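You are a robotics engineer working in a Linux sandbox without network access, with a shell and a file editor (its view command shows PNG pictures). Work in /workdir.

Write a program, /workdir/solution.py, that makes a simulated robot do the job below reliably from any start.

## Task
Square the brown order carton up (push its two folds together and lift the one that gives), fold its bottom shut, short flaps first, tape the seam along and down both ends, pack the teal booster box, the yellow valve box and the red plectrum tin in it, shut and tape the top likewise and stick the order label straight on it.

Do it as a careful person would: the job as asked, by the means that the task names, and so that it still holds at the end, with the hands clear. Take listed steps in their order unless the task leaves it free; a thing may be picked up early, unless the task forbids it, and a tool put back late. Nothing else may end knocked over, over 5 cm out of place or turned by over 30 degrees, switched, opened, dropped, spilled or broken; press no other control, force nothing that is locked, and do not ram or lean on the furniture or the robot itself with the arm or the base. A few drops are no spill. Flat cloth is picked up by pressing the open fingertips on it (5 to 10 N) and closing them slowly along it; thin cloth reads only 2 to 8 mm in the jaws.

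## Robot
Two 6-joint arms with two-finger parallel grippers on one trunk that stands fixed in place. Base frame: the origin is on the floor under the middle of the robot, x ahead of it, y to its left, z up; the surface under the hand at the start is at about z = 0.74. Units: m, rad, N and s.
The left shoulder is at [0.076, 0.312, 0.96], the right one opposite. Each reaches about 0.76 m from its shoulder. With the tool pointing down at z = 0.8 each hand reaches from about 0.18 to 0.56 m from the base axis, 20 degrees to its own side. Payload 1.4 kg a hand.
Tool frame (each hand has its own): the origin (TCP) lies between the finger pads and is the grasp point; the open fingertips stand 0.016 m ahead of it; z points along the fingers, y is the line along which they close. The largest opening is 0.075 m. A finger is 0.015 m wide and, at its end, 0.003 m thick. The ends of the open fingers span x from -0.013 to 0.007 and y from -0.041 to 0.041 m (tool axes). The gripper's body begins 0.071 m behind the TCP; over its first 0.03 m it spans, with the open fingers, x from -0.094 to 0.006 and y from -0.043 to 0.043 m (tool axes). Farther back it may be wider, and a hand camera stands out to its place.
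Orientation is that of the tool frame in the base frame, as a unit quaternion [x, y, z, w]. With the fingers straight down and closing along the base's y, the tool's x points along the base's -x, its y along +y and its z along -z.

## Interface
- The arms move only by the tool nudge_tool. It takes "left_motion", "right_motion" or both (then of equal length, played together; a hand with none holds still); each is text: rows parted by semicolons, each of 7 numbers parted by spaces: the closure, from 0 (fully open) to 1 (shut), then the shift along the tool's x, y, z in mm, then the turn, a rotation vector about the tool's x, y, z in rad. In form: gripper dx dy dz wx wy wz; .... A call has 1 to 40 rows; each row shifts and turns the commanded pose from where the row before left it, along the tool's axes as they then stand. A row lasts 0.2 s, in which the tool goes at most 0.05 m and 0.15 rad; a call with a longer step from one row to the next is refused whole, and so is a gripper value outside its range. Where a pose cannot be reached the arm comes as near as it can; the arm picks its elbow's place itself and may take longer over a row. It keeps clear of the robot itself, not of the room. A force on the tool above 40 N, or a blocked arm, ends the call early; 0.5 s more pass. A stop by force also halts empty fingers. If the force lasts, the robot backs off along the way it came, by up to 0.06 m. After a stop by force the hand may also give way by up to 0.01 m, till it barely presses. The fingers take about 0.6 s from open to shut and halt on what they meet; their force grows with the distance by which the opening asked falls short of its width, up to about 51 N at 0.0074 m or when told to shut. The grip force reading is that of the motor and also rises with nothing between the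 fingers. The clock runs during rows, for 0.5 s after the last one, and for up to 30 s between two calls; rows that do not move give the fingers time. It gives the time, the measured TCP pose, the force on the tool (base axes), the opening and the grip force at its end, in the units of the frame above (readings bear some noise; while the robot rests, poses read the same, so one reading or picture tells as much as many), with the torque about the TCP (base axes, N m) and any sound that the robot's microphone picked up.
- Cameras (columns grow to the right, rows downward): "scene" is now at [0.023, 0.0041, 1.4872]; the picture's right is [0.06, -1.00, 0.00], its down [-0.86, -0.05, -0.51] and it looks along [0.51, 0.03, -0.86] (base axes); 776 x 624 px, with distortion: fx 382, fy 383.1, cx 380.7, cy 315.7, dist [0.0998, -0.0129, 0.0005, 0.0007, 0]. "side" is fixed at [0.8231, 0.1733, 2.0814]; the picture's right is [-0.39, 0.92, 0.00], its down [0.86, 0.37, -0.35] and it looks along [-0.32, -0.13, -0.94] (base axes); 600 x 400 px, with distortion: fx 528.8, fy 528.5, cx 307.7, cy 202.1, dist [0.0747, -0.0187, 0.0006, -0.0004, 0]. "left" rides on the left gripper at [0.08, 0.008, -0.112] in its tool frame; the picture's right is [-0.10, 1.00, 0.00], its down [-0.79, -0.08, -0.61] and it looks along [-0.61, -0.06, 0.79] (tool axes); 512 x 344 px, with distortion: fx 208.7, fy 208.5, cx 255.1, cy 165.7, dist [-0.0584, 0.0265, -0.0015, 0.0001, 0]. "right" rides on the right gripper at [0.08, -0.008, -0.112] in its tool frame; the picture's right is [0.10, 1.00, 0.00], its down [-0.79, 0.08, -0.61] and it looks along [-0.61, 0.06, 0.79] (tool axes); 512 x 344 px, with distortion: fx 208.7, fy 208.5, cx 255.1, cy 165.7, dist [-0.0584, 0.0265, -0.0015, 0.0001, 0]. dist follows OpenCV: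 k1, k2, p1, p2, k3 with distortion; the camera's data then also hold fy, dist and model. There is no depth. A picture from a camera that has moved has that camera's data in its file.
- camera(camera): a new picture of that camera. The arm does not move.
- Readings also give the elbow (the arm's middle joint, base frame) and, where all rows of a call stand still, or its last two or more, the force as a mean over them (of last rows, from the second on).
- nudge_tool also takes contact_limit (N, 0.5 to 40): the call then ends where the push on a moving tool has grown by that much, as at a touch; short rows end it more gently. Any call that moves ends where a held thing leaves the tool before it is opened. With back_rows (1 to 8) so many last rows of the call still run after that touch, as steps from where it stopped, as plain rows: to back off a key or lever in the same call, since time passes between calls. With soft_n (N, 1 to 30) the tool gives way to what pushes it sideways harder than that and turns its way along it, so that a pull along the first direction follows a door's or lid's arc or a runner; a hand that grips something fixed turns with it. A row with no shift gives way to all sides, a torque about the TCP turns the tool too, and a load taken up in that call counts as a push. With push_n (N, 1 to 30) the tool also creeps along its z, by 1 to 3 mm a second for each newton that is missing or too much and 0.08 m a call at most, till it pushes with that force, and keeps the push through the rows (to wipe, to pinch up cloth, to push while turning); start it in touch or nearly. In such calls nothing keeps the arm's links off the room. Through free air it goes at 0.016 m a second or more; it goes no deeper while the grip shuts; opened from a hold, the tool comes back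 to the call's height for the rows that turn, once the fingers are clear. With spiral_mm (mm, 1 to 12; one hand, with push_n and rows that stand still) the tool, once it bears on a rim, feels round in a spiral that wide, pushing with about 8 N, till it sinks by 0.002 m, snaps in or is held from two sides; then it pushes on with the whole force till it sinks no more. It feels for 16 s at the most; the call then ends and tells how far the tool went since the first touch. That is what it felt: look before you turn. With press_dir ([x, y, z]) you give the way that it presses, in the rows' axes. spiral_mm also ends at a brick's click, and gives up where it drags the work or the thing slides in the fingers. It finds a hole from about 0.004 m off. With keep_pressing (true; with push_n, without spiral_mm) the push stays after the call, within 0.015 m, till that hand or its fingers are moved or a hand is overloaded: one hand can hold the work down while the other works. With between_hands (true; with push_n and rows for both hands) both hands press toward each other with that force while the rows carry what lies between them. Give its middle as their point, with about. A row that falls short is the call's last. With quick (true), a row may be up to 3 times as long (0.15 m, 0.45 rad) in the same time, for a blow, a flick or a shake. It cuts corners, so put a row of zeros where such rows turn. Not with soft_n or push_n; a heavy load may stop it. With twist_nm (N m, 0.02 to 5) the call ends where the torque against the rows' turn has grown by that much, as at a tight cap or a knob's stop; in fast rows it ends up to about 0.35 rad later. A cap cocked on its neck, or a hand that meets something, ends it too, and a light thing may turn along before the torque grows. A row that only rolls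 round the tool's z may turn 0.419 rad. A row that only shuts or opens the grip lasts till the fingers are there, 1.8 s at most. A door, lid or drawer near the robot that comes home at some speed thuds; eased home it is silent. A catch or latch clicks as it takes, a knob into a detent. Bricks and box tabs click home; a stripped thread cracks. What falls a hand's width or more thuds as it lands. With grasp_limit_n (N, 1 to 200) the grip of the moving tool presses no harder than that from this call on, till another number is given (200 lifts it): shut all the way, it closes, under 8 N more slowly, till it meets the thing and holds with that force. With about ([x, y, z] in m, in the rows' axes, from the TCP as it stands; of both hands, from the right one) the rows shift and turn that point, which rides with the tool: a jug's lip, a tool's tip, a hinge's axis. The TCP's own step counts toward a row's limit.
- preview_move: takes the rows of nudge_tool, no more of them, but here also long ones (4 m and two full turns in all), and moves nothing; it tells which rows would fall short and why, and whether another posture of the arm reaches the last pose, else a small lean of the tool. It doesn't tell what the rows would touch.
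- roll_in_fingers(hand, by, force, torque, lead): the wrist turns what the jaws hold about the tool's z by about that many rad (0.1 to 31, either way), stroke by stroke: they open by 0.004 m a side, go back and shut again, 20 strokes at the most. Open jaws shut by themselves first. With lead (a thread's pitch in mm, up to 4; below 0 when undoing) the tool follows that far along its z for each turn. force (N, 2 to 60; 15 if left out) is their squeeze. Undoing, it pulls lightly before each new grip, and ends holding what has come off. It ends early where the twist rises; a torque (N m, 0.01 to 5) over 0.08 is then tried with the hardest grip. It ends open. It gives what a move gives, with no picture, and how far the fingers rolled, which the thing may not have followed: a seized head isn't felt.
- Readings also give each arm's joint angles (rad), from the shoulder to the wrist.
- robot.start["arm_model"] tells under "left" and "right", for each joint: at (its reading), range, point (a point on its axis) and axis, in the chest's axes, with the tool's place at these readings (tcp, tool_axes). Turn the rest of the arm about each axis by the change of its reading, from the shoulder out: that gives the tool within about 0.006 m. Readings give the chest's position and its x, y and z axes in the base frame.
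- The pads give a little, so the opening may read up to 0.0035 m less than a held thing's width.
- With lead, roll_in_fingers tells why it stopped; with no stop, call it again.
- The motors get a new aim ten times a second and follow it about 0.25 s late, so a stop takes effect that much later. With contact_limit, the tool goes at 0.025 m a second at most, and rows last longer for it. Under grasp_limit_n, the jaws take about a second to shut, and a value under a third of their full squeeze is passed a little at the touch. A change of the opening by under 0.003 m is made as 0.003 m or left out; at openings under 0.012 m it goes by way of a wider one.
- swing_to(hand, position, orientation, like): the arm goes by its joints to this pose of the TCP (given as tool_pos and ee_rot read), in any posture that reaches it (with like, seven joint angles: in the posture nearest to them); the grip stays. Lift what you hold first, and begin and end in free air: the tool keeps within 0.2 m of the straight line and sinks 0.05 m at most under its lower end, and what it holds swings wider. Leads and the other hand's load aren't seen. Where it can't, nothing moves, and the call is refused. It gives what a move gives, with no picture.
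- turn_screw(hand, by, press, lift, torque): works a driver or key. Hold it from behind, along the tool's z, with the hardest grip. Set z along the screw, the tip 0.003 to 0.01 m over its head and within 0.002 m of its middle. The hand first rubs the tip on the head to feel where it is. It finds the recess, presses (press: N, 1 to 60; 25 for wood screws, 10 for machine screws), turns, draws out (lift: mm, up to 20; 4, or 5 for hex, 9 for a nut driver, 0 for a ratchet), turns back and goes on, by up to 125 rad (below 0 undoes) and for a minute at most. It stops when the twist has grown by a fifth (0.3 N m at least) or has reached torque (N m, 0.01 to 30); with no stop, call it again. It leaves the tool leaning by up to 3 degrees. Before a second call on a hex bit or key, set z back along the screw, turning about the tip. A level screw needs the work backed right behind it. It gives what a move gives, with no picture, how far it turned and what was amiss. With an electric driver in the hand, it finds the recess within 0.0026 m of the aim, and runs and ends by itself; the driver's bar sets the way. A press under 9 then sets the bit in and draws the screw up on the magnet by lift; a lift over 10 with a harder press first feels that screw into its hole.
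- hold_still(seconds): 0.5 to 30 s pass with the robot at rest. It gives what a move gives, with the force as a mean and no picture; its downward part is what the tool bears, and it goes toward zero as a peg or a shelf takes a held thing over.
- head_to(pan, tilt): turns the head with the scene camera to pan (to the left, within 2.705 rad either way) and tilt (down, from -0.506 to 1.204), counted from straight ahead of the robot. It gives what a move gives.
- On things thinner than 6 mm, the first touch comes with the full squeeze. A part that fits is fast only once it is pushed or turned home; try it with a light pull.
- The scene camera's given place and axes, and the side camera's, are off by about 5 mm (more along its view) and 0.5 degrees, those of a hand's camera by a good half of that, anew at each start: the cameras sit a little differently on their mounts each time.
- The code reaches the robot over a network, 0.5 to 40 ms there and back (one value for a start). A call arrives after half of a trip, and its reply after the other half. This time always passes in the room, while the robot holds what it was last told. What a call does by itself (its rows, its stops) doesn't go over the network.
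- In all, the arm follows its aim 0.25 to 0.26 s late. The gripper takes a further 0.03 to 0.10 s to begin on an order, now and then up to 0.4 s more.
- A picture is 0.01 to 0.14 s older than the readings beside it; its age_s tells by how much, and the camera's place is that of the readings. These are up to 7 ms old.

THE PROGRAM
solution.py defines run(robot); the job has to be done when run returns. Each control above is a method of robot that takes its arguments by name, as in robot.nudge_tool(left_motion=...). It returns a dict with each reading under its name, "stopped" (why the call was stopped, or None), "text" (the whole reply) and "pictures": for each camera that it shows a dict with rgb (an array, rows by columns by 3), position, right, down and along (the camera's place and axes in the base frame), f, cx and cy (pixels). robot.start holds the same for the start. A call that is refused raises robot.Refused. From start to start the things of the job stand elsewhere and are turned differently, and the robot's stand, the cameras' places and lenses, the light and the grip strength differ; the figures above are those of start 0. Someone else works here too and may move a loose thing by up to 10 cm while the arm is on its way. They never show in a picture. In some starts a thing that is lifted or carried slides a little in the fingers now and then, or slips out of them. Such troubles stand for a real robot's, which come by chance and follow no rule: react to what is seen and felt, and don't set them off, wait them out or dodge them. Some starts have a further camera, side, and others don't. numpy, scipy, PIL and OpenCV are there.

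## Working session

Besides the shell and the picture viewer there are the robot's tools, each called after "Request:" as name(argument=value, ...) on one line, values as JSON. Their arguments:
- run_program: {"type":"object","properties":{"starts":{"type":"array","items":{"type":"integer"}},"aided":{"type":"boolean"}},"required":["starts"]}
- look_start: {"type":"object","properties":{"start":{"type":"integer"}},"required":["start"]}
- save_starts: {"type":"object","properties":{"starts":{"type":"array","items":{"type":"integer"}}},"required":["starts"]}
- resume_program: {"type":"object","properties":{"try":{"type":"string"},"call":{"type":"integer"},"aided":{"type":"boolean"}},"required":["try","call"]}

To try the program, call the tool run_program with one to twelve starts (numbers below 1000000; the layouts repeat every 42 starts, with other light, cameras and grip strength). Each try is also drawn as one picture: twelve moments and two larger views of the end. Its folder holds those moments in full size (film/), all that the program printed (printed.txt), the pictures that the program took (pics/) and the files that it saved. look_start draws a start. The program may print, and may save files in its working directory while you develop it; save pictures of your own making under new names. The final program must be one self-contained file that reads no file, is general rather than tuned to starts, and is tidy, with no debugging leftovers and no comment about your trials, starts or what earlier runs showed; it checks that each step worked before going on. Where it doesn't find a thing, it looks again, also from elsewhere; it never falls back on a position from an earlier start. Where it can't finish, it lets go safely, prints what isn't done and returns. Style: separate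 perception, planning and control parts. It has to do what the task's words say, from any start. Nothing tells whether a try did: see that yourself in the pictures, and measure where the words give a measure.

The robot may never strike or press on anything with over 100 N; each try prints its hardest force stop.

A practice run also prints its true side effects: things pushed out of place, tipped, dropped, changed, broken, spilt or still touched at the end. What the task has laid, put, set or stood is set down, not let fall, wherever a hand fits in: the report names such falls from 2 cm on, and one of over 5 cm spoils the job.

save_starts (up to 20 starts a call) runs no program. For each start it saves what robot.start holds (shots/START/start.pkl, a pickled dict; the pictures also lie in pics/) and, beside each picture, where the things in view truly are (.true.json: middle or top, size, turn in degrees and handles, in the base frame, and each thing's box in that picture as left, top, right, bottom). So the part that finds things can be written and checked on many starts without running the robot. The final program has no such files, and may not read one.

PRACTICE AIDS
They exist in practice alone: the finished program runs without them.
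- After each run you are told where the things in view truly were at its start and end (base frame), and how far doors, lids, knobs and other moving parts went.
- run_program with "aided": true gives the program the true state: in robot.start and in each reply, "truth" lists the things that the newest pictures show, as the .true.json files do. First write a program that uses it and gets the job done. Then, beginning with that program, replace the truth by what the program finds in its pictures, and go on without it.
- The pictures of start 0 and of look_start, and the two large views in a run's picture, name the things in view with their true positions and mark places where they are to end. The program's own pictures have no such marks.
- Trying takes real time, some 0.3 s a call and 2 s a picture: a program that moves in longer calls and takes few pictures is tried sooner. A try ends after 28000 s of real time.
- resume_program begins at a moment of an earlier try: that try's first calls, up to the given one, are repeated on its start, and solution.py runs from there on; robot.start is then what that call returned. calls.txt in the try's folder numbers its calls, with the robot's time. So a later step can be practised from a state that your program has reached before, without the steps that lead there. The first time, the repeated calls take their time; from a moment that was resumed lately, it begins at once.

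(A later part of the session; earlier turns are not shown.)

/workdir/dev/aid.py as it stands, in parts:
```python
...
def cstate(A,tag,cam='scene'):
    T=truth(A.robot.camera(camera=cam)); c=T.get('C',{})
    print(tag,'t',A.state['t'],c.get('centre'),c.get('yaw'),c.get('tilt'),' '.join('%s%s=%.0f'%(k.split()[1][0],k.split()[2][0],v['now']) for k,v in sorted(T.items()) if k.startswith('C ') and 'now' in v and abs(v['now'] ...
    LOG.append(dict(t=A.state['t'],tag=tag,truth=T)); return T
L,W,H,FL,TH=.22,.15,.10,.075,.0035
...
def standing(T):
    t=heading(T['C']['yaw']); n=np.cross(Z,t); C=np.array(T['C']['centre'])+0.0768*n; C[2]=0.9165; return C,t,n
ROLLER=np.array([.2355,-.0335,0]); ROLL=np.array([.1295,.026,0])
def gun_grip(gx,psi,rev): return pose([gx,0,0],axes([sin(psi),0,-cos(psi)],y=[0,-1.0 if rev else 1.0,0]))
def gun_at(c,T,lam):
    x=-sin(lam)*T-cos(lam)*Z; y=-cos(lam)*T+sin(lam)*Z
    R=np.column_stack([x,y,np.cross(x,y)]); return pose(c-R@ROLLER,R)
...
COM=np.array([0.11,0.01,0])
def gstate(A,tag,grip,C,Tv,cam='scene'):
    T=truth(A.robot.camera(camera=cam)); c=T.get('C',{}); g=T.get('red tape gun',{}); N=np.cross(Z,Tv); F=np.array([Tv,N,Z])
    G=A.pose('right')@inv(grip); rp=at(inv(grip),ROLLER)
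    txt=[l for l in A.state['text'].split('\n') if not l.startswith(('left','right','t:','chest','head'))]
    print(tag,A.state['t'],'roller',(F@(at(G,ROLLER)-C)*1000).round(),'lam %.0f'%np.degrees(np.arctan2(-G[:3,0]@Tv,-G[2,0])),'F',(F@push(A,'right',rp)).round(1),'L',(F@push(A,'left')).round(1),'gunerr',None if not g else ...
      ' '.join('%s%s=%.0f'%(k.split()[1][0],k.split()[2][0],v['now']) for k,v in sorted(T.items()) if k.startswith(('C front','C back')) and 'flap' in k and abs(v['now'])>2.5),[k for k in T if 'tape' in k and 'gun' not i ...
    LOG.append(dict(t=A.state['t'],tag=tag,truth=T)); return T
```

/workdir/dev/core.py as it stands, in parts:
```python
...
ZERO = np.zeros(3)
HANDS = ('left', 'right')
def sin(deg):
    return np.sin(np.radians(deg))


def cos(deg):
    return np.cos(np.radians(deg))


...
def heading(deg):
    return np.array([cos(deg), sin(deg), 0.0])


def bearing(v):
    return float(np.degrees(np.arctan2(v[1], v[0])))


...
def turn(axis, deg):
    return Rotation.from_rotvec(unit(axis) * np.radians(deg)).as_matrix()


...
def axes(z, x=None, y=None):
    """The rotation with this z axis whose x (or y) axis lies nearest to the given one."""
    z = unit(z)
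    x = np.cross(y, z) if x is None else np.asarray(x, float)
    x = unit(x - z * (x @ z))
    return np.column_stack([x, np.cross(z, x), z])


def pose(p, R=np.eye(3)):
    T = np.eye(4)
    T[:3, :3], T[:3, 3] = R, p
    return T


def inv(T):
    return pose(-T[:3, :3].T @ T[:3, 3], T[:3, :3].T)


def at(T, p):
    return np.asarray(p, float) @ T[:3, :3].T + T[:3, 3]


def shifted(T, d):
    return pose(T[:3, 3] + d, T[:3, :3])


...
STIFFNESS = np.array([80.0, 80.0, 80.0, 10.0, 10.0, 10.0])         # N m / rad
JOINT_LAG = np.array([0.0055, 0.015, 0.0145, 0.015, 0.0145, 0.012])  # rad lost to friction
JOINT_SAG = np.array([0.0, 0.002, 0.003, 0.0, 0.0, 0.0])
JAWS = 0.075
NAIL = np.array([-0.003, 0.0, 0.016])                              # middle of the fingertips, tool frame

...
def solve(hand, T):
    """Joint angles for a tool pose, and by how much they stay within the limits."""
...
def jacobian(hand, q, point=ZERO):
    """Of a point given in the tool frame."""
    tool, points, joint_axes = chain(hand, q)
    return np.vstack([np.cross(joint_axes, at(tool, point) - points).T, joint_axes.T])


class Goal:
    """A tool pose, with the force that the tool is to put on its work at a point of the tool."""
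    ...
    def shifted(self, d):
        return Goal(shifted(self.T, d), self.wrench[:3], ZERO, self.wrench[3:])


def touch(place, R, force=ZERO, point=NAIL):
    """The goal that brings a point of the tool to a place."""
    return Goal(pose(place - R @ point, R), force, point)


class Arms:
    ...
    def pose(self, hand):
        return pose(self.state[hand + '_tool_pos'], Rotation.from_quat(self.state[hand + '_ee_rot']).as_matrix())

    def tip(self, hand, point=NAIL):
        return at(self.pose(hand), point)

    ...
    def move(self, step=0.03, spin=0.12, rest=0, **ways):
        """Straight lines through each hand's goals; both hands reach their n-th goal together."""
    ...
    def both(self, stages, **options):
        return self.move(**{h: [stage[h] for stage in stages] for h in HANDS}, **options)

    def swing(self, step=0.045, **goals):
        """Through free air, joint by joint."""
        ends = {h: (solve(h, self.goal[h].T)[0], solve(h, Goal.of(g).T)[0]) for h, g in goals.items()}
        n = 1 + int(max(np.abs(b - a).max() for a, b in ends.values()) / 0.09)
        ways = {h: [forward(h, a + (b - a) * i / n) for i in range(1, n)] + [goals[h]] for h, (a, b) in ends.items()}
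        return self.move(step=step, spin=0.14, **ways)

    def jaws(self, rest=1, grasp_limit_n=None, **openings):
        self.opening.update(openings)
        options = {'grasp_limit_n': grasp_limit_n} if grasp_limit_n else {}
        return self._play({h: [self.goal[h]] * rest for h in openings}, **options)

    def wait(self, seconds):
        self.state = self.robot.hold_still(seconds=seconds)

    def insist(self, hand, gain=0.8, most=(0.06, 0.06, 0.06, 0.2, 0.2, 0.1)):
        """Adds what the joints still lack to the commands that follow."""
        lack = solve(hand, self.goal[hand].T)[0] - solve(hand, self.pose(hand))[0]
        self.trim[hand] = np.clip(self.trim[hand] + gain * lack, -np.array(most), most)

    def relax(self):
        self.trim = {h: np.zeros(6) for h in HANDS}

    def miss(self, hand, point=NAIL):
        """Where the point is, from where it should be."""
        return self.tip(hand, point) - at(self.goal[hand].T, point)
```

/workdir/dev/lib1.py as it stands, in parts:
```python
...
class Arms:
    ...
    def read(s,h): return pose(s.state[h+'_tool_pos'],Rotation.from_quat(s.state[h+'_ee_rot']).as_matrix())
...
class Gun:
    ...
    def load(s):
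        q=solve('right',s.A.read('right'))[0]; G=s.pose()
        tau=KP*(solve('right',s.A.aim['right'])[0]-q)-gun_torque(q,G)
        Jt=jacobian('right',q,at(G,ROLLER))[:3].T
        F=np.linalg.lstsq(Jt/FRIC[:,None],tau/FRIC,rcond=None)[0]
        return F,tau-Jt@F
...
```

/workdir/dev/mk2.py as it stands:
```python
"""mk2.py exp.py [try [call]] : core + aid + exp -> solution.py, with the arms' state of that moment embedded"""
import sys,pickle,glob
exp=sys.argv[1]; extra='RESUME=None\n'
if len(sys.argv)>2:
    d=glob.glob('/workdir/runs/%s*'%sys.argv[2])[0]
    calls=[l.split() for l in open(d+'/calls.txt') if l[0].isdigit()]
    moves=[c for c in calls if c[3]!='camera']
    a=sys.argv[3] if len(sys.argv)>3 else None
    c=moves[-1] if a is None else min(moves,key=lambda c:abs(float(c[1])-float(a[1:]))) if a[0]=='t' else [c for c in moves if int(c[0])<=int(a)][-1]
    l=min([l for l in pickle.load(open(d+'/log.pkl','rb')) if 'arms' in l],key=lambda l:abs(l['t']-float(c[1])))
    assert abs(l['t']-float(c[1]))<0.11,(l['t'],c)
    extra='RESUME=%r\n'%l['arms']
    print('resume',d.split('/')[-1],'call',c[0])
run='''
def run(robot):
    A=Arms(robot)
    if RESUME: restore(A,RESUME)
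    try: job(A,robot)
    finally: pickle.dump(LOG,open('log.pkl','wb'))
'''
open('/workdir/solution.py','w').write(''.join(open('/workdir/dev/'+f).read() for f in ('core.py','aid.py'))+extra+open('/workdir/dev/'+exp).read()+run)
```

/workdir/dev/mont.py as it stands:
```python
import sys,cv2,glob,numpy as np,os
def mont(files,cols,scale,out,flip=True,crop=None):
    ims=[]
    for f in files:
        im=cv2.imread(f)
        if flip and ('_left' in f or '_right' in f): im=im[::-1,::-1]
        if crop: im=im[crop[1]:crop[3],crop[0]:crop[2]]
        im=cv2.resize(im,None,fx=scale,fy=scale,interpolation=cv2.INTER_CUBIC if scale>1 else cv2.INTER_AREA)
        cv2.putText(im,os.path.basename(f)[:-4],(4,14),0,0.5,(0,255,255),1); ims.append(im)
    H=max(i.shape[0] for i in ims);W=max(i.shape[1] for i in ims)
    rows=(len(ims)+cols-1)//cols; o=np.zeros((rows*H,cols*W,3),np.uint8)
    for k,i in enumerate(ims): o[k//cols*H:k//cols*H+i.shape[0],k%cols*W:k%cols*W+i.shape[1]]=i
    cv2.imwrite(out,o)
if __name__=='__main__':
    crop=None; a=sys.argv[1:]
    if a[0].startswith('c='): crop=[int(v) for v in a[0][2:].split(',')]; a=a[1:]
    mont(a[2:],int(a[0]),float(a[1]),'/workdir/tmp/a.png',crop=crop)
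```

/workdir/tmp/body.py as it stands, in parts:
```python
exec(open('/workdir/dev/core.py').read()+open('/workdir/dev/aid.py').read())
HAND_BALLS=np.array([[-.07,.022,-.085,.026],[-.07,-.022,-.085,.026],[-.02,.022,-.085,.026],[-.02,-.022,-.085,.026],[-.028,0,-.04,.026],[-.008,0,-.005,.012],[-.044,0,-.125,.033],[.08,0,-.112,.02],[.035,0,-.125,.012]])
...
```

Request:
resume_program(try="044_start8", call=79, aided=true)

```text
start 8: the program ran to its end; ended at 144 s after 37 calls; force stops 0; side effects: none; picture: runs/045_start8/film.png
truly, at the start (base frame, m): brown order carton middle [0.465, 0.09, 0.742], turned -90.0 degrees; teal booster box middle [0.403, 0.35, 0.765], turned -90.0 degrees; brown order carton inside top [0.42, 0.09, 0.818], turned -90.0 degrees; yellow valve box middle [0.486, 0.35, 0.764], turned -90.0 degrees; red plectrum tin middle [0.568, 0.35, 0.755], turned -90.0 degrees; order label middle [0.669, -0.15, 0.815], turned -90.0 degrees; brown order carton back bottom flap middle [0.376, -0.06, 0.751], turned to 0.0 degrees (shut 90.0, open 0.0); brown order carton front bottom flap middle [0.376, 0.09, 0.742], turned to 0.0 degrees (shut 90.0, open 0.0); brown order carton left bottom flap middle [0.38, 0.125, 0.748], turned to 0.0 degrees (shut 90.0, open 0.0); brown order carton back wall middle [0.465, -0.06, 0.751], turned to 178.0 degrees (shut 90.0, open 0.0); order tray middle [0.485, 0.35, 0.746], turned -90.0 degrees; brown order carton left wall middle [0.465, 0.125, 0.748], turned to 2.0 degrees (shut 90.0, open 0.0); brown order carton back top flap middle [0.554, -0.06, 0.751], turned to 0.0 degrees (shut 90.0, open 0.0); brown order carton left top flap middle [0.55, 0.125, 0.748], turned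 to 0.0 degrees (shut 90.0, open 0.0); brown order carton front top flap middle [0.554, 0.09, 0.742], turned to 0.0 degrees (shut 90.0, open 0.0); red tape gun middle [0.496, -0.3, 0.769], turned 0.0 degrees
truly, at the end (base frame, m): brown order carton middle [0.42, -0.031, 0.866], turned -32.0 degrees; teal booster box middle [0.403, 0.35, 0.765], turned -90.0 degrees; brown order carton inside top [0.461, 0.034, 0.911], turned -32.0 degrees; yellow valve box middle [0.486, 0.35, 0.764], turned -90.0 degrees; red plectrum tin middle [0.568, 0.35, 0.755], turned -90.0 degrees; order label middle [0.669, -0.15, 0.815], turned -90.0 degrees; brown order carton front bottom flap middle [0.42, -0.03, 0.955], turned to 1.5 degrees (shut 90.0, open 0.0); brown order carton back bottom flap middle [0.491, 0.069, 0.94], turned to 53.2 degrees (shut 90.0, open 0.0); brown order carton left bottom flap middle [0.4, 0.07, 0.911], turned to 93.0 degrees (shut 90.0, open 0.0); brown order carton back wall middle [0.507, 0.095, 0.866], turned to 92.6 degrees (shut 90.0, open 0.0); brown order carton right bottom flap middle [0.527, -0.006, 0.907], turned to 98.8 degrees (shut 90.0, open 0.0); brown order carton left wall middle [0.369, 0.092, 0.866], turned to 87.4 degrees (shut 90.0, open 0.0); brown order carton right wall middle [0.558, -0.028, 0.866], turned to 87.4 degrees (shut 90.0, open 0.0); brown order carton front top flap middle [0.419, -0.032, 0.778], turned to -1.1 degrees (shut 90.0, open 0.0); brown order carton back top flap middle [0.507, 0.094, 0.778], turned to 1.6 degrees (shut 90.0, open 0.0); brown order carton left top flap middle [0.37, 0.091, 0.782], turned to 1.1 degrees (shut 90.0, open 0.0)
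truly, parts that move: brown order carton back bottom flap turns from 90 (shut) to 0 (open) degrees: 0 at the start, -5.3 to 90.5 on the way, 53.2 at the end; brown order carton front bottom flap turns from 90 (shut) to 0 (open) degrees: 0 at the start, -0.7 to 9.9 on the way, 1.5 at the end; brown order carton left bottom flap turns from 90 (shut) to 0 (open) degrees: 0 at the start, 0 to 93.2 on the way, 93 at the end; brown order carton back wall turns from 90 (shut) to 0 (open) degrees: 178 at the start, 92 to 178 on the way, 92.6 at the end; brown order carton left wall turns from 90 (shut) to 0 (open) degrees: 2 at the start, 2 to 88 on the way, 87.4 at the end; brown order carton back top flap turns from 90 (shut) to 0 (open) degrees: 0 at the start, 0 to 3.1 on the way, 1.6 at the end; brown order carton left top flap turns from 90 (shut) to 0 (open) degrees: 0 at the start, 0 to 1.1 on the way, 1.1 at the end; brown order carton front top flap turns from 90 (shut) to 0 (open) degrees: 0 at the start, -4.9 to 0.8 on the way, -1.1 at the end
start t 106.6 [0.386, -0.085, 0.866] -30.0 90 bb=-5 lb=93 lw=87 rb=99 miss [ 3 -2 10] [ 0 -1  1]
10 t 114.3 [0.383, -0.087, 0.866] -31.0 90 bb=-3 fb=5 lb=93 lw=87 rb=99 miss [-3  0 -5] [ -7  -2 -11]
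    F [-3.3  0.7 -0.8] [ 2.9  0.1 -0.8]
20 t 115.5 [0.384, -0.083, 0.866] -31.0 90 fb=8 lb=93 lw=87 rb=99 miss [-1  1 -4] [ -8  -5 -14]
    F [-4.8  0.4 -0.2] [ 4.4  0.1 -0.9]
30 t 116.6 [0.386, -0.081, 0.866] -31.0 90 fb=10 lb=93 lw=87 rb=99 miss [ 0  2 -4] [-11  -9 -19]
    F [-6.   0.1  0.4] [ 6.8  0.2 -1.5]
42 t 117.8 [0.388, -0.077, 0.866] -32.0 90 bb=4 fb=7 lb=93 lw=87 rb=99 miss [ 4  4 -4] [-16 -14 -24]
    F [-5.9 -0.3  0.8] [ 7.7  0.3 -1.1]
55 t 119.0 [0.394, -0.071, 0.866] -32.0 90 bb=8 fb=4 lb=93 lw=87 rb=99 miss [ 9  8 -4] [-15 -15 -24]
    F [-6.3 -0.7  0.9] [ 7.8  0.3 -0.3]
70 t 120.1 [0.397, -0.067, 0.866] -33.0 90 bb=9 fb=6 lb=93 lw=87 rb=99 miss [13 11 -4] [-13 -16 -17]
    F [-6.7 -1.4  1.1] [ 9.4  0.4 -2. ]
90 t 121.3 [0.402, -0.062, 0.866] -33.0 90 bb=10 fb=7 ft=-4 lb=93 lw=87 rb=99 miss [18 16 -3] [ -7 -13  -2]
    F [-7.3 -1.6  1.5] [10.9  0.7 -8. ]
second t 122.7 [0.41, -0.051, 0.866] -31.0 90 bb=8 bt=3 fb=6 ft=-5 lb=93 lw=87 rb=99 miss [19 18 -8] [-1 -2 -3]
10 t 124.3 [0.414, -0.045, 0.866] -31.0 90 bb=9 bt=3 fb=4 ft=-4 lb=93 lw=87 rb=99 miss [ 0  6 -8] [ 3  3 -3]
    F [-4.  -0.1  0. ] [ 7.3 -0.7 -5.3]
20 t 125.4 [0.414, -0.045, 0.866] -31.0 90 bb=16 bt=3 fb=4 ft=-4 lb=93 lw=87 rb=99 miss [ 5  7 -9] [ 3  4 -2]
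    F [-6.8  0.3 -2.3] [ 8.1 -0.7 -5.2]
30 t 126.6 [0.414, -0.045, 0.866] -31.0 90 bb=31 fb=4 ft=-4 lb=93 lw=87 rb=99 miss [ 1  1 -7] [ 3  4 -2]
    F [-7.2 -0.1 -2.9] [ 8.7 -0.7 -5.1]
42 t 127.8 [0.414, -0.045, 0.866] -31.0 90 bb=36 fb=4 ft=-4 lb=93 lw=87 rb=99 miss [ 4  5 -3] [ 3  3 -3]
    F [-7.5  0.1 -4.4] [ 8.2 -0.7 -5.1]
55 t 128.9 [0.414, -0.045, 0.866] -31.0 90 bb=48 fb=4 ft=-4 lb=93 lw=87 rb=99 miss [4 6 0] [ 3  4 -3]
    F [-7.2  0.4 -5.6] [ 7.5 -0.7 -5.2]
70 t 130.1 [0.414, -0.045, 0.866] -31.0 90 bb=64 fb=4 ft=-4 lb=93 lw=87 rb=99 miss [3 4 1] [ 3  3 -3]
    F [-6.4  0.8 -7.5] [ 6.7 -0.6 -5.3]
90 t 131.3 [0.414, -0.045, 0.866] -31.0 90 bb=90 fb=4 ft=-4 lb=93 lw=87 rb=99 miss [ 2  2 -3] [ 3  3 -3]
    F [ -3.8   0.1 -10.4] [ 5.3 -0.7 -5.1]
free t 144.4 [0.42, -0.031, 0.866] -32.0 90 bb=53 lb=93 lw=87 rb=99 miss [3 1 4] [1 0 2]
```

```bash
cd /workdir; python3 - <<'E'
s=open('dev/core.py').read()
s=s.replace("JAWS = 0.075\n","JOINT_DOUBT = np.array([0.6, 1.2, 1.2, 0.15, 0.15, 0.12])           # N m of friction\nJAWS = 0.075\n")
s+='''
    def force(self, hand, point=NAIL):
        """What the hand puts on its work at that point, judged by how far the joints lag."""
        q = solve(hand, self.pose(hand))[0]
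        weight, centre = self.load[hand]
        lag = solve(hand, self.aim[hand])[0] - q - 0.7 * JOINT_LAG * self.slack[hand] + JOINT_SAG
        torque = STIFFNESS * lag - jacobian(hand, q, centre)[2] * weight
        return np.linalg.lstsq(jacobian(hand, q, point)[:3].T / JOINT_DOUBT[:, None], torque / JOINT_DOUBT, rcond=None)[0]
'''
open('dev/core.py','w').write(s)
E
cat > dev/e28.py <<'E'
def job(A,robot):
    state=lambda tag: cstate(A,tag)
    T=state('start'); C,t,n=standing(T); C[2]=.9175
    out={'left':n,'right':-n}; aim={'left':heading(-92),'right':n}; SK=TH/2+.003
    hinge={h:C+.0768*out[h] for h in HANDS}
    def frame(h,phi): return cos(phi)*Z-sin(phi)*out[h], sin(phi)*Z+cos(phi)*out[h]
    def press(h,phi,d=0.058,off=0,F=0,extra=ZERO):
        p=25+phi/4; along,o=frame(h,phi); a=aim[h]
        return touch(hinge[h]+d*along+(SK+off)*o,axes(cos(p)*a-sin(p)*Z,x=-a),-F*o+extra)
    def bend(h,other,stay):
        F=0
        for i in range(20):
            if i and stay(0).wrench[2]>-5:
                hinge[other]=hinge[other]+n*((A.tip(other)-hinge[other])@n)-(SK+.003)*out[other]; hinge[h]=hinge[other]+.1536*out[h]
            rel=A.tip(h)-hinge[h]; r=np.hypot(rel@n,rel[2])
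            phi=max(0,np.degrees(np.arctan2(-rel@out[h],rel[2])+SK/r)); F=np.clip(-A.force(h)@frame(h,phi)[1],0,11)
            state('phi %.0f d %.3f F %.1f'%(phi,r,F))
            if phi>78: break
            phi+=6; F+=2
            A.move(step=.012,rest=1,**{h:press(h,phi,.058-.008*phi/90,F=F),other:stay(F*cos(phi))})
    A.opening.update(left=0,right=.04)
    A.move(left=A.goal['left'].shifted(0.15*n))
    A.swing(left=press('left',0,.06,.04),right=press('right',0,.08,.04)); A.move(left=press('left',0,.018,.0),right=press('right',0,off=.0),step=.015)
    G=A.goal['left'].T
    bend('right','left',lambda f: Goal(G,-f*n))
    A.move(left=[press('left',0,.02,.01),press('left',0,off=.002)],right=press('right',90,.05,F=16),step=.015); T=state('second')
    G=A.goal['right'].T
    bend('left','right',lambda f: Goal(G,-16*Z+.4*f*n))
    A.move(left=press('left',90,.05,F=11),right=Goal(G,-11*Z)); state('90')
    A.wait(10); A.relax()
    A.both([{h:press(h,*a) for h in HANDS} for a in ((70,.05,.005),(40,.05,.04))],step=0.015); T=state('free')
E
sed -i "s/if abs(v\['now'\])>2.5 and k not in('C back wall','C right wall')/XX/; s/and k not in('C back wall','C right wall'))/and k not in('C back wall','C right wall'))/" dev/aid.py
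python3 dev/mk2.py e28.py 044 79
```

```text
resume 044_start8 call 79
```

Request:
resume_program(try="044_start8", call=79, aided=true)

```text
start 8: the program ran to its end; ended at 144 s after 41 calls; force stops 0; side effects: none; picture: runs/046_start8/film.png
truly, at the start (base frame, m): brown order carton middle [0.465, 0.09, 0.742], turned -90.0 degrees; teal booster box middle [0.403, 0.35, 0.765], turned -90.0 degrees; brown order carton inside top [0.42, 0.09, 0.818], turned -90.0 degrees; yellow valve box middle [0.486, 0.35, 0.764], turned -90.0 degrees; red plectrum tin middle [0.568, 0.35, 0.755], turned -90.0 degrees; order label middle [0.669, -0.15, 0.815], turned -90.0 degrees; brown order carton back bottom flap middle [0.376, -0.06, 0.751], turned to 0.0 degrees (shut 90.0, open 0.0); brown order carton front bottom flap middle [0.376, 0.09, 0.742], turned to 0.0 degrees (shut 90.0, open 0.0); brown order carton left bottom flap middle [0.38, 0.125, 0.748], turned to 0.0 degrees (shut 90.0, open 0.0); brown order carton back wall middle [0.465, -0.06, 0.751], turned to 178.0 degrees (shut 90.0, open 0.0); order tray middle [0.485, 0.35, 0.746], turned -90.0 degrees; brown order carton left wall middle [0.465, 0.125, 0.748], turned to 2.0 degrees (shut 90.0, open 0.0); brown order carton back top flap middle [0.554, -0.06, 0.751], turned to 0.0 degrees (shut 90.0, open 0.0); brown order carton left top flap middle [0.55, 0.125, 0.748], turned to 0.0 degrees (shut 90.0, open 0.0); brown order carton front top flap middle [0.554, 0.09, 0.742], turned to 0.0 degrees (shut 90.0, open 0.0); red tape gun middle [0.496, -0.3, 0.769], turned 0.0 degrees
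truly, at the end (base frame, m): brown order carton middle [0.404, -0.055, 0.866], turned -31.0 degrees; teal booster box middle [0.403, 0.35, 0.765], turned -90.0 degrees; brown order carton inside top [0.443, 0.011, 0.911], turned -31.0 degrees; yellow valve box middle [0.486, 0.35, 0.764], turned -90.0 degrees; red plectrum tin middle [0.568, 0.35, 0.755], turned -90.0 degrees; order label middle [0.669, -0.15, 0.815], turned -90.0 degrees; brown order carton back bottom flap middle [0.473, 0.047, 0.94], turned to 53.2 degrees (shut 90.0, open 0.0); brown order carton front bottom flap middle [0.408, -0.048, 0.955], turned to 11.6 degrees (shut 90.0, open 0.0); brown order carton left bottom flap middle [0.382, 0.046, 0.911], turned to 92.9 degrees (shut 90.0, open 0.0); brown order carton back wall middle [0.489, 0.073, 0.866], turned to 92.6 degrees (shut 90.0, open 0.0); brown order carton right bottom flap middle [0.511, -0.028, 0.907], turned to 98.8 degrees (shut 90.0, open 0.0); brown order carton left wall middle [0.351, 0.067, 0.866], turned to 87.4 degrees (shut 90.0, open 0.0); brown order carton right wall middle [0.542, -0.048, 0.866], turned to 87.4 degrees (shut 90.0, open 0.0); brown order carton front top flap middle [0.404, -0.055, 0.778], turned to -0.9 degrees (shut 90.0, open 0.0); brown order carton back top flap middle [0.488, 0.073, 0.778], turned to 1.0 degrees (shut 90.0, open 0.0); brown order carton left top flap middle [0.351, 0.067, 0.782], turned to 1.1 degrees (shut 90.0, open 0.0)
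truly, parts that move: brown order carton back bottom flap turns from 90 (shut) to 0 (open) degrees: 0 at the start, -5.2 to 90.6 on the way, 53.2 at the end; brown order carton front bottom flap turns from 90 (shut) to 0 (open) degrees: 0 at the start, -0.4 to 24.4 on the way, 11.6 at the end; brown order carton left bottom flap turns from 90 (shut) to 0 (open) degrees: 0 at the start, 0 to 93.1 on the way, 92.9 at the end; brown order carton back wall turns from 90 (shut) to 0 (open) degrees: 178 at the start, 92.5 to 178 on the way, 92.6 at the end; brown order carton left wall turns from 90 (shut) to 0 (open) degrees: 2 at the start, 2 to 87.5 on the way, 87.4 at the end; brown order carton back top flap turns from 90 (shut) to 0 (open) degrees: 0 at the start, -0.1 to 12.5 on the way, 1 at the end; brown order carton left top flap turns from 90 (shut) to 0 (open) degrees: 0 at the start, 0 to 1.1 on the way, 1.1 at the end; brown order carton front top flap turns from 90 (shut) to 0 (open) degrees: 0 at the start, -14.3 to 0.8 on the way, -0.9 at the end
start t 106.6 [0.386, -0.085, 0.866] -30.0 90 bb=-5 lb=93 lw=87 rb=99 miss [ 3 -2 10] [ 0 -1  1]
phi 0 d 0.056 F 0.4 t 113.3 [0.385, -0.087, 0.866] -30.0 90 bb=-5 lb=93 lw=87 rb=99 miss [-4  1 -4] [-3  1 -3]
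phi 11 d 0.057 F 1.0 t 114.4 [0.384, -0.085, 0.866] -31.0 90 bb=-4 fb=4 lb=93 lw=87 rb=99 miss [-1 -1 -4] [-1  2 -1]
phi 16 d 0.051 F 3.1 t 115.4 [0.385, -0.084, 0.868] -31.0 90 bb=-3 fb=6 lb=93 lw=87 rb=99 miss [-1 -1 -5] [-3 -1 -5]
phi 21 d 0.044 F 4.4 t 116.3 [0.385, -0.084, 0.868] -31.0 91 fb=8 lb=93 lw=87 rb=99 miss [-1 -1 -4] [ -7  -3 -11]
phi 25 d 0.034 F 4.9 t 117.4 [0.385, -0.082, 0.866] -31.0 90 fb=8 lb=93 lw=87 rb=99 miss [-1 -1 -3] [-11  -6 -19]
phi 32 d 0.026 F 6.4 t 118.4 [0.385, -0.082, 0.866] -31.0 90 fb=7 lb=93 lw=87 rb=99 miss [-1 -1 -3] [-14  -9 -25]
phi 59 d 0.014 F 3.4 t 119.3 [0.385, -0.081, 0.866] -31.0 90 fb=4 lb=93 lw=87 rb=99 miss [ 0 -2 -3] [-21 -12 -35]
phi 102 d 0.008 F 4.2 t 120.7 [0.389, -0.073, 0.866] -32.0 90 bt=4 fb=4 ft=-3 lb=93 lw=88 rb=99 miss [ 8  6 -3] [-23 -18 -23]
second t 122.7 [0.401, -0.058, 0.864] -32.0 90 bb=3 bt=12 fb=9 ft=-14 lb=93 lw=88 rb=99 miss [14 12 -2] [-22 -18 -10]
phi 0 d 0.061 F 3.6 t 122.7 [0.401, -0.058, 0.864] -32.0 90 bb=3 bt=12 fb=9 ft=-14 lb=93 lw=88 rb=99 miss [14 12 -2] [-22 -18 -10]
phi 5 d 0.060 F 5.7 t 124.0 [0.401, -0.058, 0.864] -32.0 90 bb=21 fb=9 ft=-14 lb=93 lw=88 rb=99 miss [ 3 -1  3] [-21 -18 -10]
phi 14 d 0.059 F 7.1 t 125.0 [0.401, -0.058, 0.864] -32.0 90 bb=29 bt=12 fb=9 ft=-14 lb=93 lw=88 rb=99 miss [ 1 -4  1] [-21 -17 -10]
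phi 28 d 0.054 F 6.8 t 125.9 [0.401, -0.058, 0.864] -32.0 90 bb=42 bt=12 fb=9 ft=-14 lb=93 lw=88 rb=99 miss [-2 -6 -4] [-21 -17 -11]
phi 43 d 0.054 F 6.4 t 127.1 [0.401, -0.06, 0.866] -31.0 90 bb=54 fb=23 ft=-3 lb=93 lw=88 rb=99 miss [-3 -6 -5] [-23 -22 -32]
phi 56 d 0.051 F 6.6 t 128.3 [0.401, -0.06, 0.866] -31.0 90 bb=64 fb=23 ft=-3 lb=93 lw=88 rb=99 miss [-1 -2 -6] [-23 -23 -32]
phi 69 d 0.049 F 6.9 t 129.2 [0.401, -0.06, 0.866] -31.0 90 bb=74 fb=23 ft=-3 lb=93 lw=88 rb=99 miss [ 0  1 -7] [-23 -23 -33]
phi 87 d 0.046 F 6.3 t 130.2 [0.401, -0.06, 0.866] -31.0 90 bb=87 fb=24 ft=-3 lb=93 lw=88 rb=99 miss [  0   3 -11] [-22 -24 -35]
90 t 131.2 [0.401, -0.06, 0.866] -31.0 90 bb=90 fb=24 ft=-3 lb=93 lw=88 rb=99 miss [ 2  5 -3] [-22 -24 -35]
free t 144.2 [0.404, -0.055, 0.866] -31.0 90 bb=53 fb=12 lb=93 lw=87 rb=99 miss [1 2 3] [ 0 -1  2]
```

```bash
cd /workdir; python3 - <<'E'
s=open('dev/core.py').read()
s=s.replace("    def relax(self):",'''    def strive(self, within=0.004, rounds=3, step=0.012, **goals):
        """Goes to the goals against something that yields, pushing harder for as long as a tip falls short."""
        self.move(step=step, rest=1, **goals)
        for _ in range(rounds):
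            short = max(np.linalg.norm(self.miss(h)) for h in goals)
            for hand in goals:
                self.insist(hand)
            if short < within:
                return True
            self.move(rest=1, **goals)
        return False

    def relax(self):''')
open('dev/core.py','w').write(s)
E
cat > dev/e28.py <<'E'
def job(A,robot):
    state=lambda tag: cstate(A,tag)
    T=state('start'); C,t,n=standing(T); C[2]=.9175
    out={'left':n,'right':-n}; aim={'left':heading(-92),'right':n}; SK=TH/2+.003
    def press(h,phi,d=None,off=0,F=0):
        d=d or .056-.008*phi/90
        p=15+phi/3; along,o=cos(phi)*Z-sin(phi)*out[h], sin(phi)*Z+cos(phi)*out[h]; a=aim[h]
        lag=max(0,phi-8)
        return touch(C+.0768*out[h]+d*along+(SK+off)*o,axes(cos(p)*a-sin(p)*Z,x=-a),-F*(sin(lag)*Z+cos(lag)*out[h]))
    def bend(h,other,stay):
        for phi in (10,20,30,42,55,70,85):
            F=min(6.5,phi/4)
            ok=A.strive(**{h:press(h,phi,F=F),**stay(F*cos(phi))}); state('%d %s'%(phi,ok))
    A.opening.update(left=0,right=.04)
    A.move(left=A.goal['left'].shifted(0.15*n))
    A.swing(left=press('left',0,.06,.04),right=press('right',0,.08,.04)); A.move(left=press('left',0,.018,.0),right=press('right',0,off=.003),step=.015)
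    G=A.goal['left'].T
    bend('right','left',lambda f: dict(left=Goal(G,-f*n)))
    A.relax()
    A.move(left=[press('left',0,.02,.01),press('left',0,off=.005)],right=Goal(press('right',90).T,-16*Z),step=.015); T=state('second')
    bend('left','right',lambda f: {})
    A.relax()
    A.move(**{h:Goal(press(h,90).T,-11*Z) for h in HANDS}); state('90')
    A.wait(10)
    A.both([{h:press(h,*a) for h in HANDS} for a in ((70,.05,.005),(40,.05,.04))],step=0.015); T=state('free')
E
python3 dev/mk2.py e28.py 044 79
```

```text
resume 044_start8 call 79
```

Request:
resume_program(try="044_start8", call=79, aided=true)

```text
start 8: the program ran to its end; ended at 165 s after 62 calls; force stops 0; side effects: none; picture: runs/047_start8/film.png
truly, at the start (base frame, m): brown order carton middle [0.465, 0.09, 0.742], turned -90.0 degrees; teal booster box middle [0.403, 0.35, 0.765], turned -90.0 degrees; brown order carton inside top [0.42, 0.09, 0.818], turned -90.0 degrees; yellow valve box middle [0.486, 0.35, 0.764], turned -90.0 degrees; red plectrum tin middle [0.568, 0.35, 0.755], turned -90.0 degrees; order label middle [0.669, -0.15, 0.815], turned -90.0 degrees; brown order carton back bottom flap middle [0.376, -0.06, 0.751], turned to 0.0 degrees (shut 90.0, open 0.0); brown order carton front bottom flap middle [0.376, 0.09, 0.742], turned to 0.0 degrees (shut 90.0, open 0.0); brown order carton left bottom flap middle [0.38, 0.125, 0.748], turned to 0.0 degrees (shut 90.0, open 0.0); brown order carton back wall middle [0.465, -0.06, 0.751], turned to 178.0 degrees (shut 90.0, open 0.0); order tray middle [0.485, 0.35, 0.746], turned -90.0 degrees; brown order carton left wall middle [0.465, 0.125, 0.748], turned to 2.0 degrees (shut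 90.0, open 0.0); brown order carton back top flap middle [0.554, -0.06, 0.751], turned to 0.0 degrees (shut 90.0, open 0.0); brown order carton left top flap middle [0.55, 0.125, 0.748], turned to 0.0 degrees (shut 90.0, open 0.0); brown order carton front top flap middle [0.554, 0.09, 0.742], turned to 0.0 degrees (shut 90.0, open 0.0); red tape gun middle [0.496, -0.3, 0.769], turned 0.0 degrees
truly, at the end (base frame, m): brown order carton middle [0.385, -0.089, 0.866], turned -30.0 degrees; teal booster box middle [0.403, 0.35, 0.765], turned -90.0 degrees; brown order carton inside top [0.423, -0.023, 0.911], turned -30.0 degrees; yellow valve box middle [0.486, 0.35, 0.764], turned -90.0 degrees; red plectrum tin middle [0.568, 0.35, 0.755], turned -90.0 degrees; order label middle [0.669, -0.15, 0.815], turned -90.0 degrees; brown order carton front bottom flap middle [0.4, -0.063, 0.94], turned to 53.3 degrees (shut 90.0, open 0.0); brown order carton back bottom flap middle [0.452, 0.014, 0.94], turned to 53.2 degrees (shut 90.0, open 0.0); brown order carton back wall middle [0.468, 0.04, 0.866], turned to 92.6 degrees (shut 90.0, open 0.0); brown order carton left bottom flap middle [0.362, 0.012, 0.911], turned to 93.0 degrees (shut 90.0, open 0.0); brown order carton right bottom flap middle [0.491, -0.061, 0.907], turned to 98.9 degrees (shut 90.0, open 0.0); brown order carton left wall middle [0.33, 0.032, 0.866], turned to 87.4 degrees (shut 90.0, open 0.0); brown order carton right wall middle [0.523, -0.081, 0.866], turned to 87.4 degrees (shut 90.0, open 0.0); brown order carton back top flap middle [0.467, 0.04, 0.778], turned to 1.5 degrees (shut 90.0, open 0.0); brown order carton left top flap middle [0.33, 0.032, 0.781], turned to 1.1 degrees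 (shut 90.0, open 0.0); brown order carton right top flap middle [0.523, -0.081, 0.781], turned to 0.0 degrees (shut 90.0, open 0.0)
truly, parts that move: brown order carton back bottom flap turns from 90 (shut) to 0 (open) degrees: 0 at the start, -5.3 to 90.5 on the way, 53.2 at the end; brown order carton front bottom flap turns from 90 (shut) to 0 (open) degrees: 0 at the start, -0.4 to 90.4 on the way, 53.3 at the end; brown order carton left bottom flap turns from 90 (shut) to 0 (open) degrees: 0 at the start, 0 to 93.1 on the way, 93 at the end; brown order carton back wall turns from 90 (shut) to 0 (open) degrees: 178 at the start, 92.5 to 178 on the way, 92.6 at the end; brown order carton left wall turns from 90 (shut) to 0 (open) degrees: 2 at the start, 2 to 87.5 on the way, 87.4 at the end; brown order carton back top flap turns from 90 (shut) to 0 (open) degrees: 0 at the start, -2 to 3.8 on the way, 1.5 at the end; brown order carton left top flap turns from 90 (shut) to 0 (open) degrees: 0 at the start, 0 to 1.1 on the way, 1.1 at the end; brown order carton front top flap turns from 90 (shut) to 0 (open) degrees: 0 at the start, -0.5 to 18.5 on the way, 8.2 at the end
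start t 106.6 [0.386, -0.085, 0.866] -30.0 90 bb=-5 lb=93 lw=87 rb=99 miss [ 3 -2 10] [ 0 -1  1]
10 True t 114.7 [0.386, -0.085, 0.869] -30.0 91 bb=-3 fb=7 lb=93 lw=87 rb=99 miss [-1  0 -3] [0 1 0]
20 True t 115.6 [0.386, -0.084, 0.869] -30.0 91 fb=13 lb=93 lw=87 rb=99 miss [-1  0 -3] [ 0 -2  0]
30 True t 118.5 [0.39, -0.079, 0.866] -30.0 90 bt=3 fb=18 lb=93 lw=87 rb=99 miss [ 1  2 -2] [-1 -2 -2]
42 False t 122.2 [0.391, -0.078, 0.866] -30.0 90 bb=5 fb=32 lb=93 lw=87 rb=99 miss [ 1  2 -1] [3 2 4]
55 False t 126.0 [0.39, -0.079, 0.866] -30.0 90 bb=5 fb=50 lb=93 lw=87 rb=99 miss [ 0  0 -1] [3 2 5]
70 True t 128.2 [0.389, -0.082, 0.866] -30.0 89 bb=4 fb=77 lb=93 lw=88 rb=99 miss [-1 -2  2] [2 1 1]
85 False t 132.0 [0.387, -0.084, 0.866] -30.0 89 fb=90 ft=5 lb=93 lw=87 rb=99 miss [ 0 -3  3] [1 2 3]
second t 134.0 [0.387, -0.084, 0.866] -30.0 90 fb=90 ft=5 lb=93 lw=87 rb=99 miss [ 3  1 -1] [1 3 3]
10 True t 135.1 [0.387, -0.085, 0.866] -30.0 90 bb=5 fb=90 ft=6 lb=93 lw=87 rb=99 miss [ 0  2 -1] [1 2 3]
20 True t 136.2 [0.385, -0.088, 0.866] -30.0 90 bb=14 fb=90 ft=9 lb=93 lw=87 rb=99 miss [-1 -3  2] [-2 -1  3]
30 True t 138.1 [0.382, -0.092, 0.865] -30.0 89 bb=16 fb=90 ft=12 lb=93 lw=87 rb=99 miss [-2  2 -3] [-4 -5  1]
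42 True t 141.0 [0.379, -0.097, 0.864] -30.0 89 bb=16 fb=90 ft=16 lb=93 lw=87 rb=99 miss [ 1  3 -2] [ -7 -10  -2]
55 True t 143.8 [0.377, -0.101, 0.862] -30.0 88 bb=22 fb=90 ft=18 lb=93 lw=87 rb=99 miss [3 2 0] [ -9 -14  -4]
70 False t 147.7 [0.377, -0.101, 0.862] -30.0 89 bb=44 fb=90 ft=18 lb=93 lw=87 rb=99 miss [ 0 -3  4] [ -9 -14  -4]
85 False t 151.5 [0.377, -0.101, 0.863] -30.0 89 bb=81 fb=90 ft=18 lb=93 lw=87 rb=99 miss [-3 -6 -2] [ -9 -13  -3]
90 t 152.5 [0.381, -0.094, 0.865] -30.0 89 bb=90 bt=3 fb=90 ft=13 lb=93 lw=87 rb=99 miss [ 0  1 -4] [-2 -6  3]
free t 165.4 [0.385, -0.089, 0.866] -30.0 90 bb=53 fb=53 ft=8 lb=93 lw=87 rb=99 miss [ 2  2 -2] [ 1 -1  3]
```

```bash
cd /workdir
cat > dev/e29.py <<'E'
def job(A,robot):
    state=lambda tag: cstate(A,tag)
    T=state('start')
    C,t,n=standing(T); C[2]=.919; Tv=-t; N=np.cross(Z,Tv)
    R=axes(cos(60)*t-sin(60)*Z,x=-t); P=C+0.05*Tv
    A.opening.update(left=.065,right=.06)
    G0=pose([0.402,-0.317,0.769]); nat=gun_grip(0.03,10,False); rev=gun_grip(0.035,15,True)
    A.move(left=A.goal['left'].shifted(0.05*Z),right=A.goal['right'].shifted(0.03*Z-0.05*n))
    A.swing(left=touch(P+0.07*Z,R),right=shifted(G0@nat,0.15*Z))
    A.move(right=G0@nat,rest=1); A.jaws(right=0,rest=2); A.load['right']=(4,at(inv(nat),COM))
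    A.move(right=shifted(G0@nat,0.04*Z),step=0.015)
    G1=pose(np.array([0.50,-0.30,0.769])-turn(Z,60)@ROLL,turn(Z,60))
    A.move(right=shifted(G1@nat,0.04*Z),step=0.02,spin=0.08); A.move(right=G1@nat,step=0.01); A.load['right']=(0,ZERO); A.move(right=G1@nat,rest=1)
    G1=A.pose('right')@inv(nat)
    A.jaws(right=.06); A.move(right=shifted(G1@nat,0.09*Z))
    G1=pose([*G1[:2,3],0.769],turn(Z,bearing(G1[:3,0])))
    A.swing(right=shifted(G1@rev,0.09*Z)); A.move(right=G1@rev,rest=1); print(solve('right',G1@rev))
    A.jaws(right=0,rest=2); A.load['right']=(4,at(inv(rev),COM))
    A.move(right=shifted(G1@rev,0.2*Z),step=0.02)
    rp=at(inv(rev),ROLLER)
    def gun(s,z,lam,Ft=0,Fz=0,lat=0): return Goal(gun_at(C+s*Tv+z*Z+lat*N,Tv,lam)@rev,Ft*Tv+Fz*Z,rp)
    A.swing(right=gun(-.16,.0,20,lat=.12),step=0.025); gstate(A,'stage',rev,C,Tv)
    A.move(left=[touch(P+0.035*Z,R,-4*Z),touch(P+0.015*Z,R,-10*Z),touch(P,R,-16*Z)],step=0.008); state('down')
    A.move(right=gun(-.155,-.05,3,lat=-.004),step=0.015,rest=1); gstate(A,'ready',rev,C,Tv)
    for c in ('left','right','side'): robot.camera(camera=c)
E
python3 dev/mk2.py e29.py 047
```

```text
resume 047_start8 call 140
```

Request:
resume_program(try="047_start8", call=140, aided=true)

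```text
start 8: the program ran to its end; ended at 208 s after 24 calls; force stops 0; side effects: mo carton back bottom is still touched; mo carton front bottom is still touched; mo gun is still touched; picture: runs/048_start8/film.png
truly, at the start (base frame, m): brown order carton middle [0.465, 0.09, 0.742], turned -90.0 degrees; teal booster box middle [0.403, 0.35, 0.765], turned -90.0 degrees; brown order carton inside top [0.42, 0.09, 0.818], turned -90.0 degrees; yellow valve box middle [0.486, 0.35, 0.764], turned -90.0 degrees; red plectrum tin middle [0.568, 0.35, 0.755], turned -90.0 degrees; order label middle [0.669, -0.15, 0.815], turned -90.0 degrees; brown order carton back bottom flap middle [0.376, -0.06, 0.751], turned to 0.0 degrees (shut 90.0, open 0.0); brown order carton front bottom flap middle [0.376, 0.09, 0.742], turned to 0.0 degrees (shut 90.0, open 0.0); brown order carton left bottom flap middle [0.38, 0.125, 0.748], turned to 0.0 degrees (shut 90.0, open 0.0); brown order carton back wall middle [0.465, -0.06, 0.751], turned to 178.0 degrees (shut 90.0, open 0.0); order tray middle [0.485, 0.35, 0.746], turned -90.0 degrees; brown order carton left wall middle [0.465, 0.125, 0.748], turned to 2.0 degrees (shut 90.0, open 0.0); brown order carton back top flap middle [0.554, -0.06, 0.751], turned to 0.0 degrees (shut 90.0, open 0.0); brown order carton left top flap middle [0.55, 0.125, 0.748], turned to 0.0 degrees (shut 90.0, open 0.0); brown order carton front top flap middle [0.554, 0.09, 0.742], turned to 0.0 degrees (shut 90.0, open 0.0); red tape gun middle [0.496, -0.3, 0.769], turned 0.0 degrees
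truly, at the end (base frame, m): brown order carton middle [0.384, -0.089, 0.866], turned -30.0 degrees; teal booster box middle [0.403, 0.35, 0.765], turned -90.0 degrees; brown order carton inside top [0.423, -0.023, 0.911], turned -30.0 degrees; yellow valve box middle [0.486, 0.35, 0.764], turned -90.0 degrees; red plectrum tin middle [0.568, 0.35, 0.755], turned -90.0 degrees; order label middle [0.669, -0.15, 0.815], turned -90.0 degrees; brown order carton left bottom flap middle [0.362, 0.011, 0.911], turned to 93.0 degrees (shut 90.0, open 0.0); brown order carton left wall middle [0.33, 0.032, 0.866], turned to 87.4 degrees (shut 90.0, open 0.0); brown order carton front bottom flap middle [0.404, -0.056, 0.916], turned to 90.4 degrees (shut 90.0, open 0.0); red tape gun middle [0.594, -0.121, 1.008], turned -96.0 degrees; brown order carton back bottom flap middle [0.448, 0.007, 0.917], turned to 90.6 degrees (shut 90.0, open 0.0); brown order carton back wall middle [0.468, 0.04, 0.866], turned to 92.6 degrees (shut 90.0, open 0.0); brown order carton right bottom flap middle [0.491, -0.061, 0.907], turned to 98.9 degrees (shut 90.0, open 0.0); brown order carton left top flap middle [0.33, 0.032, 0.781], turned to 1.1 degrees (shut 90.0, open 0.0); brown order carton front top flap middle [0.387, -0.084, 0.777], turned to 8.4 degrees (shut 90.0, open 0.0); brown order carton back top flap middle [0.467, 0.04, 0.778], turned to 1.4 degrees (shut 90.0, open 0.0)
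truly, parts that move: brown order carton back bottom flap turns from 90 (shut) to 0 (open) degrees: 0 at the start, -5.3 to 90.6 on the way, 90.6 at the end; brown order carton front bottom flap turns from 90 (shut) to 0 (open) degrees: 0 at the start, -0.4 to 90.4 on the way, 90.4 at the end; brown order carton left bottom flap turns from 90 (shut) to 0 (open) degrees: 0 at the start, 0 to 93.1 on the way, 93 at the end; brown order carton back wall turns from 90 (shut) to 0 (open) degrees: 178 at the start, 92.5 to 178 on the way, 92.6 at the end; brown order carton left wall turns from 90 (shut) to 0 (open) degrees: 2 at the start, 2 to 87.5 on the way, 87.4 at the end; brown order carton back top flap turns from 90 (shut) to 0 (open) degrees: 0 at the start, -2 to 3.8 on the way, 1.4 at the end; brown order carton left top flap turns from 90 (shut) to 0 (open) degrees: 0 at the start, 0 to 1.1 on the way, 1.1 at the end; brown order carton front top flap turns from 90 (shut) to 0 (open) degrees: 0 at the start, -0.5 to 18.5 on the way, 8.4 at the end
start t 165.4 [0.385, -0.089, 0.866] -30.0 90 bb=53 fb=53 ft=8 lb=93 lw=87 rb=99 miss [ 2  2 -2] [ 1 -1  3]
(array([-0.429,  0.792,  1.672,  0.653,  1.31 ,  1.668]), np.float64(0.39125391175744095))
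stage 202.4 roller [-158.  121.    1.] lam 19 F [-0.8 -1.5 -1.3] L [0.1 0.2 0.5] gunerr [ 0.  2. -7.] C [0.385, -0.089, 0.866] -30.0 90 bb=53 fb=53 ft=8 [] 
down t 205.0 [0.384, -0.089, 0.866] -30.0 90 bb=91 fb=90 ft=8 lb=93 lw=87 rb=99 miss [-8  8 -1] [ 0 -1  1]
ready 207.8 roller [-153.   -4.  -49.] lam 3 F [-0.1 -0.5 -0.9] L [ -2.3   0.5 -19.2] gunerr [-0.  3. -6.] C [0.384, -0.089, 0.866] -30.0 90 bb=91 fb=90 ft=8 []
```

```bash
cd /workdir; ls runs/048_start8/pics runs/048_start8/film; python3 dev/mont.py 2 1.3 $(ls runs/048_start8/pics/*_left.png | tail -1) $(ls runs/048_start8/pics/*_right.png | tail -1) $(ls runs/048_start8/pics/*_side.png | tail -1) $(ls runs/048_start8/film/* | tail -1)
```

```text
runs/048_start8/film:
00_105s.png
01_112s.png
02_125s.png
03_132s.png
04_139s.png
05_163s.png
06_165s.png
07_191s.png
08_202s.png
09_202s.png
10_208s.png
11_208s.png

runs/048_start8/pics:
172_scene.json
172_scene.png
191_scene.json
191_scene.png
193_scene.json
193_scene.png
195_scene.json
195_scene.png
196_left.json
196_left.png
197_right.json
197_right.png
198_side.json
198_side.png
```

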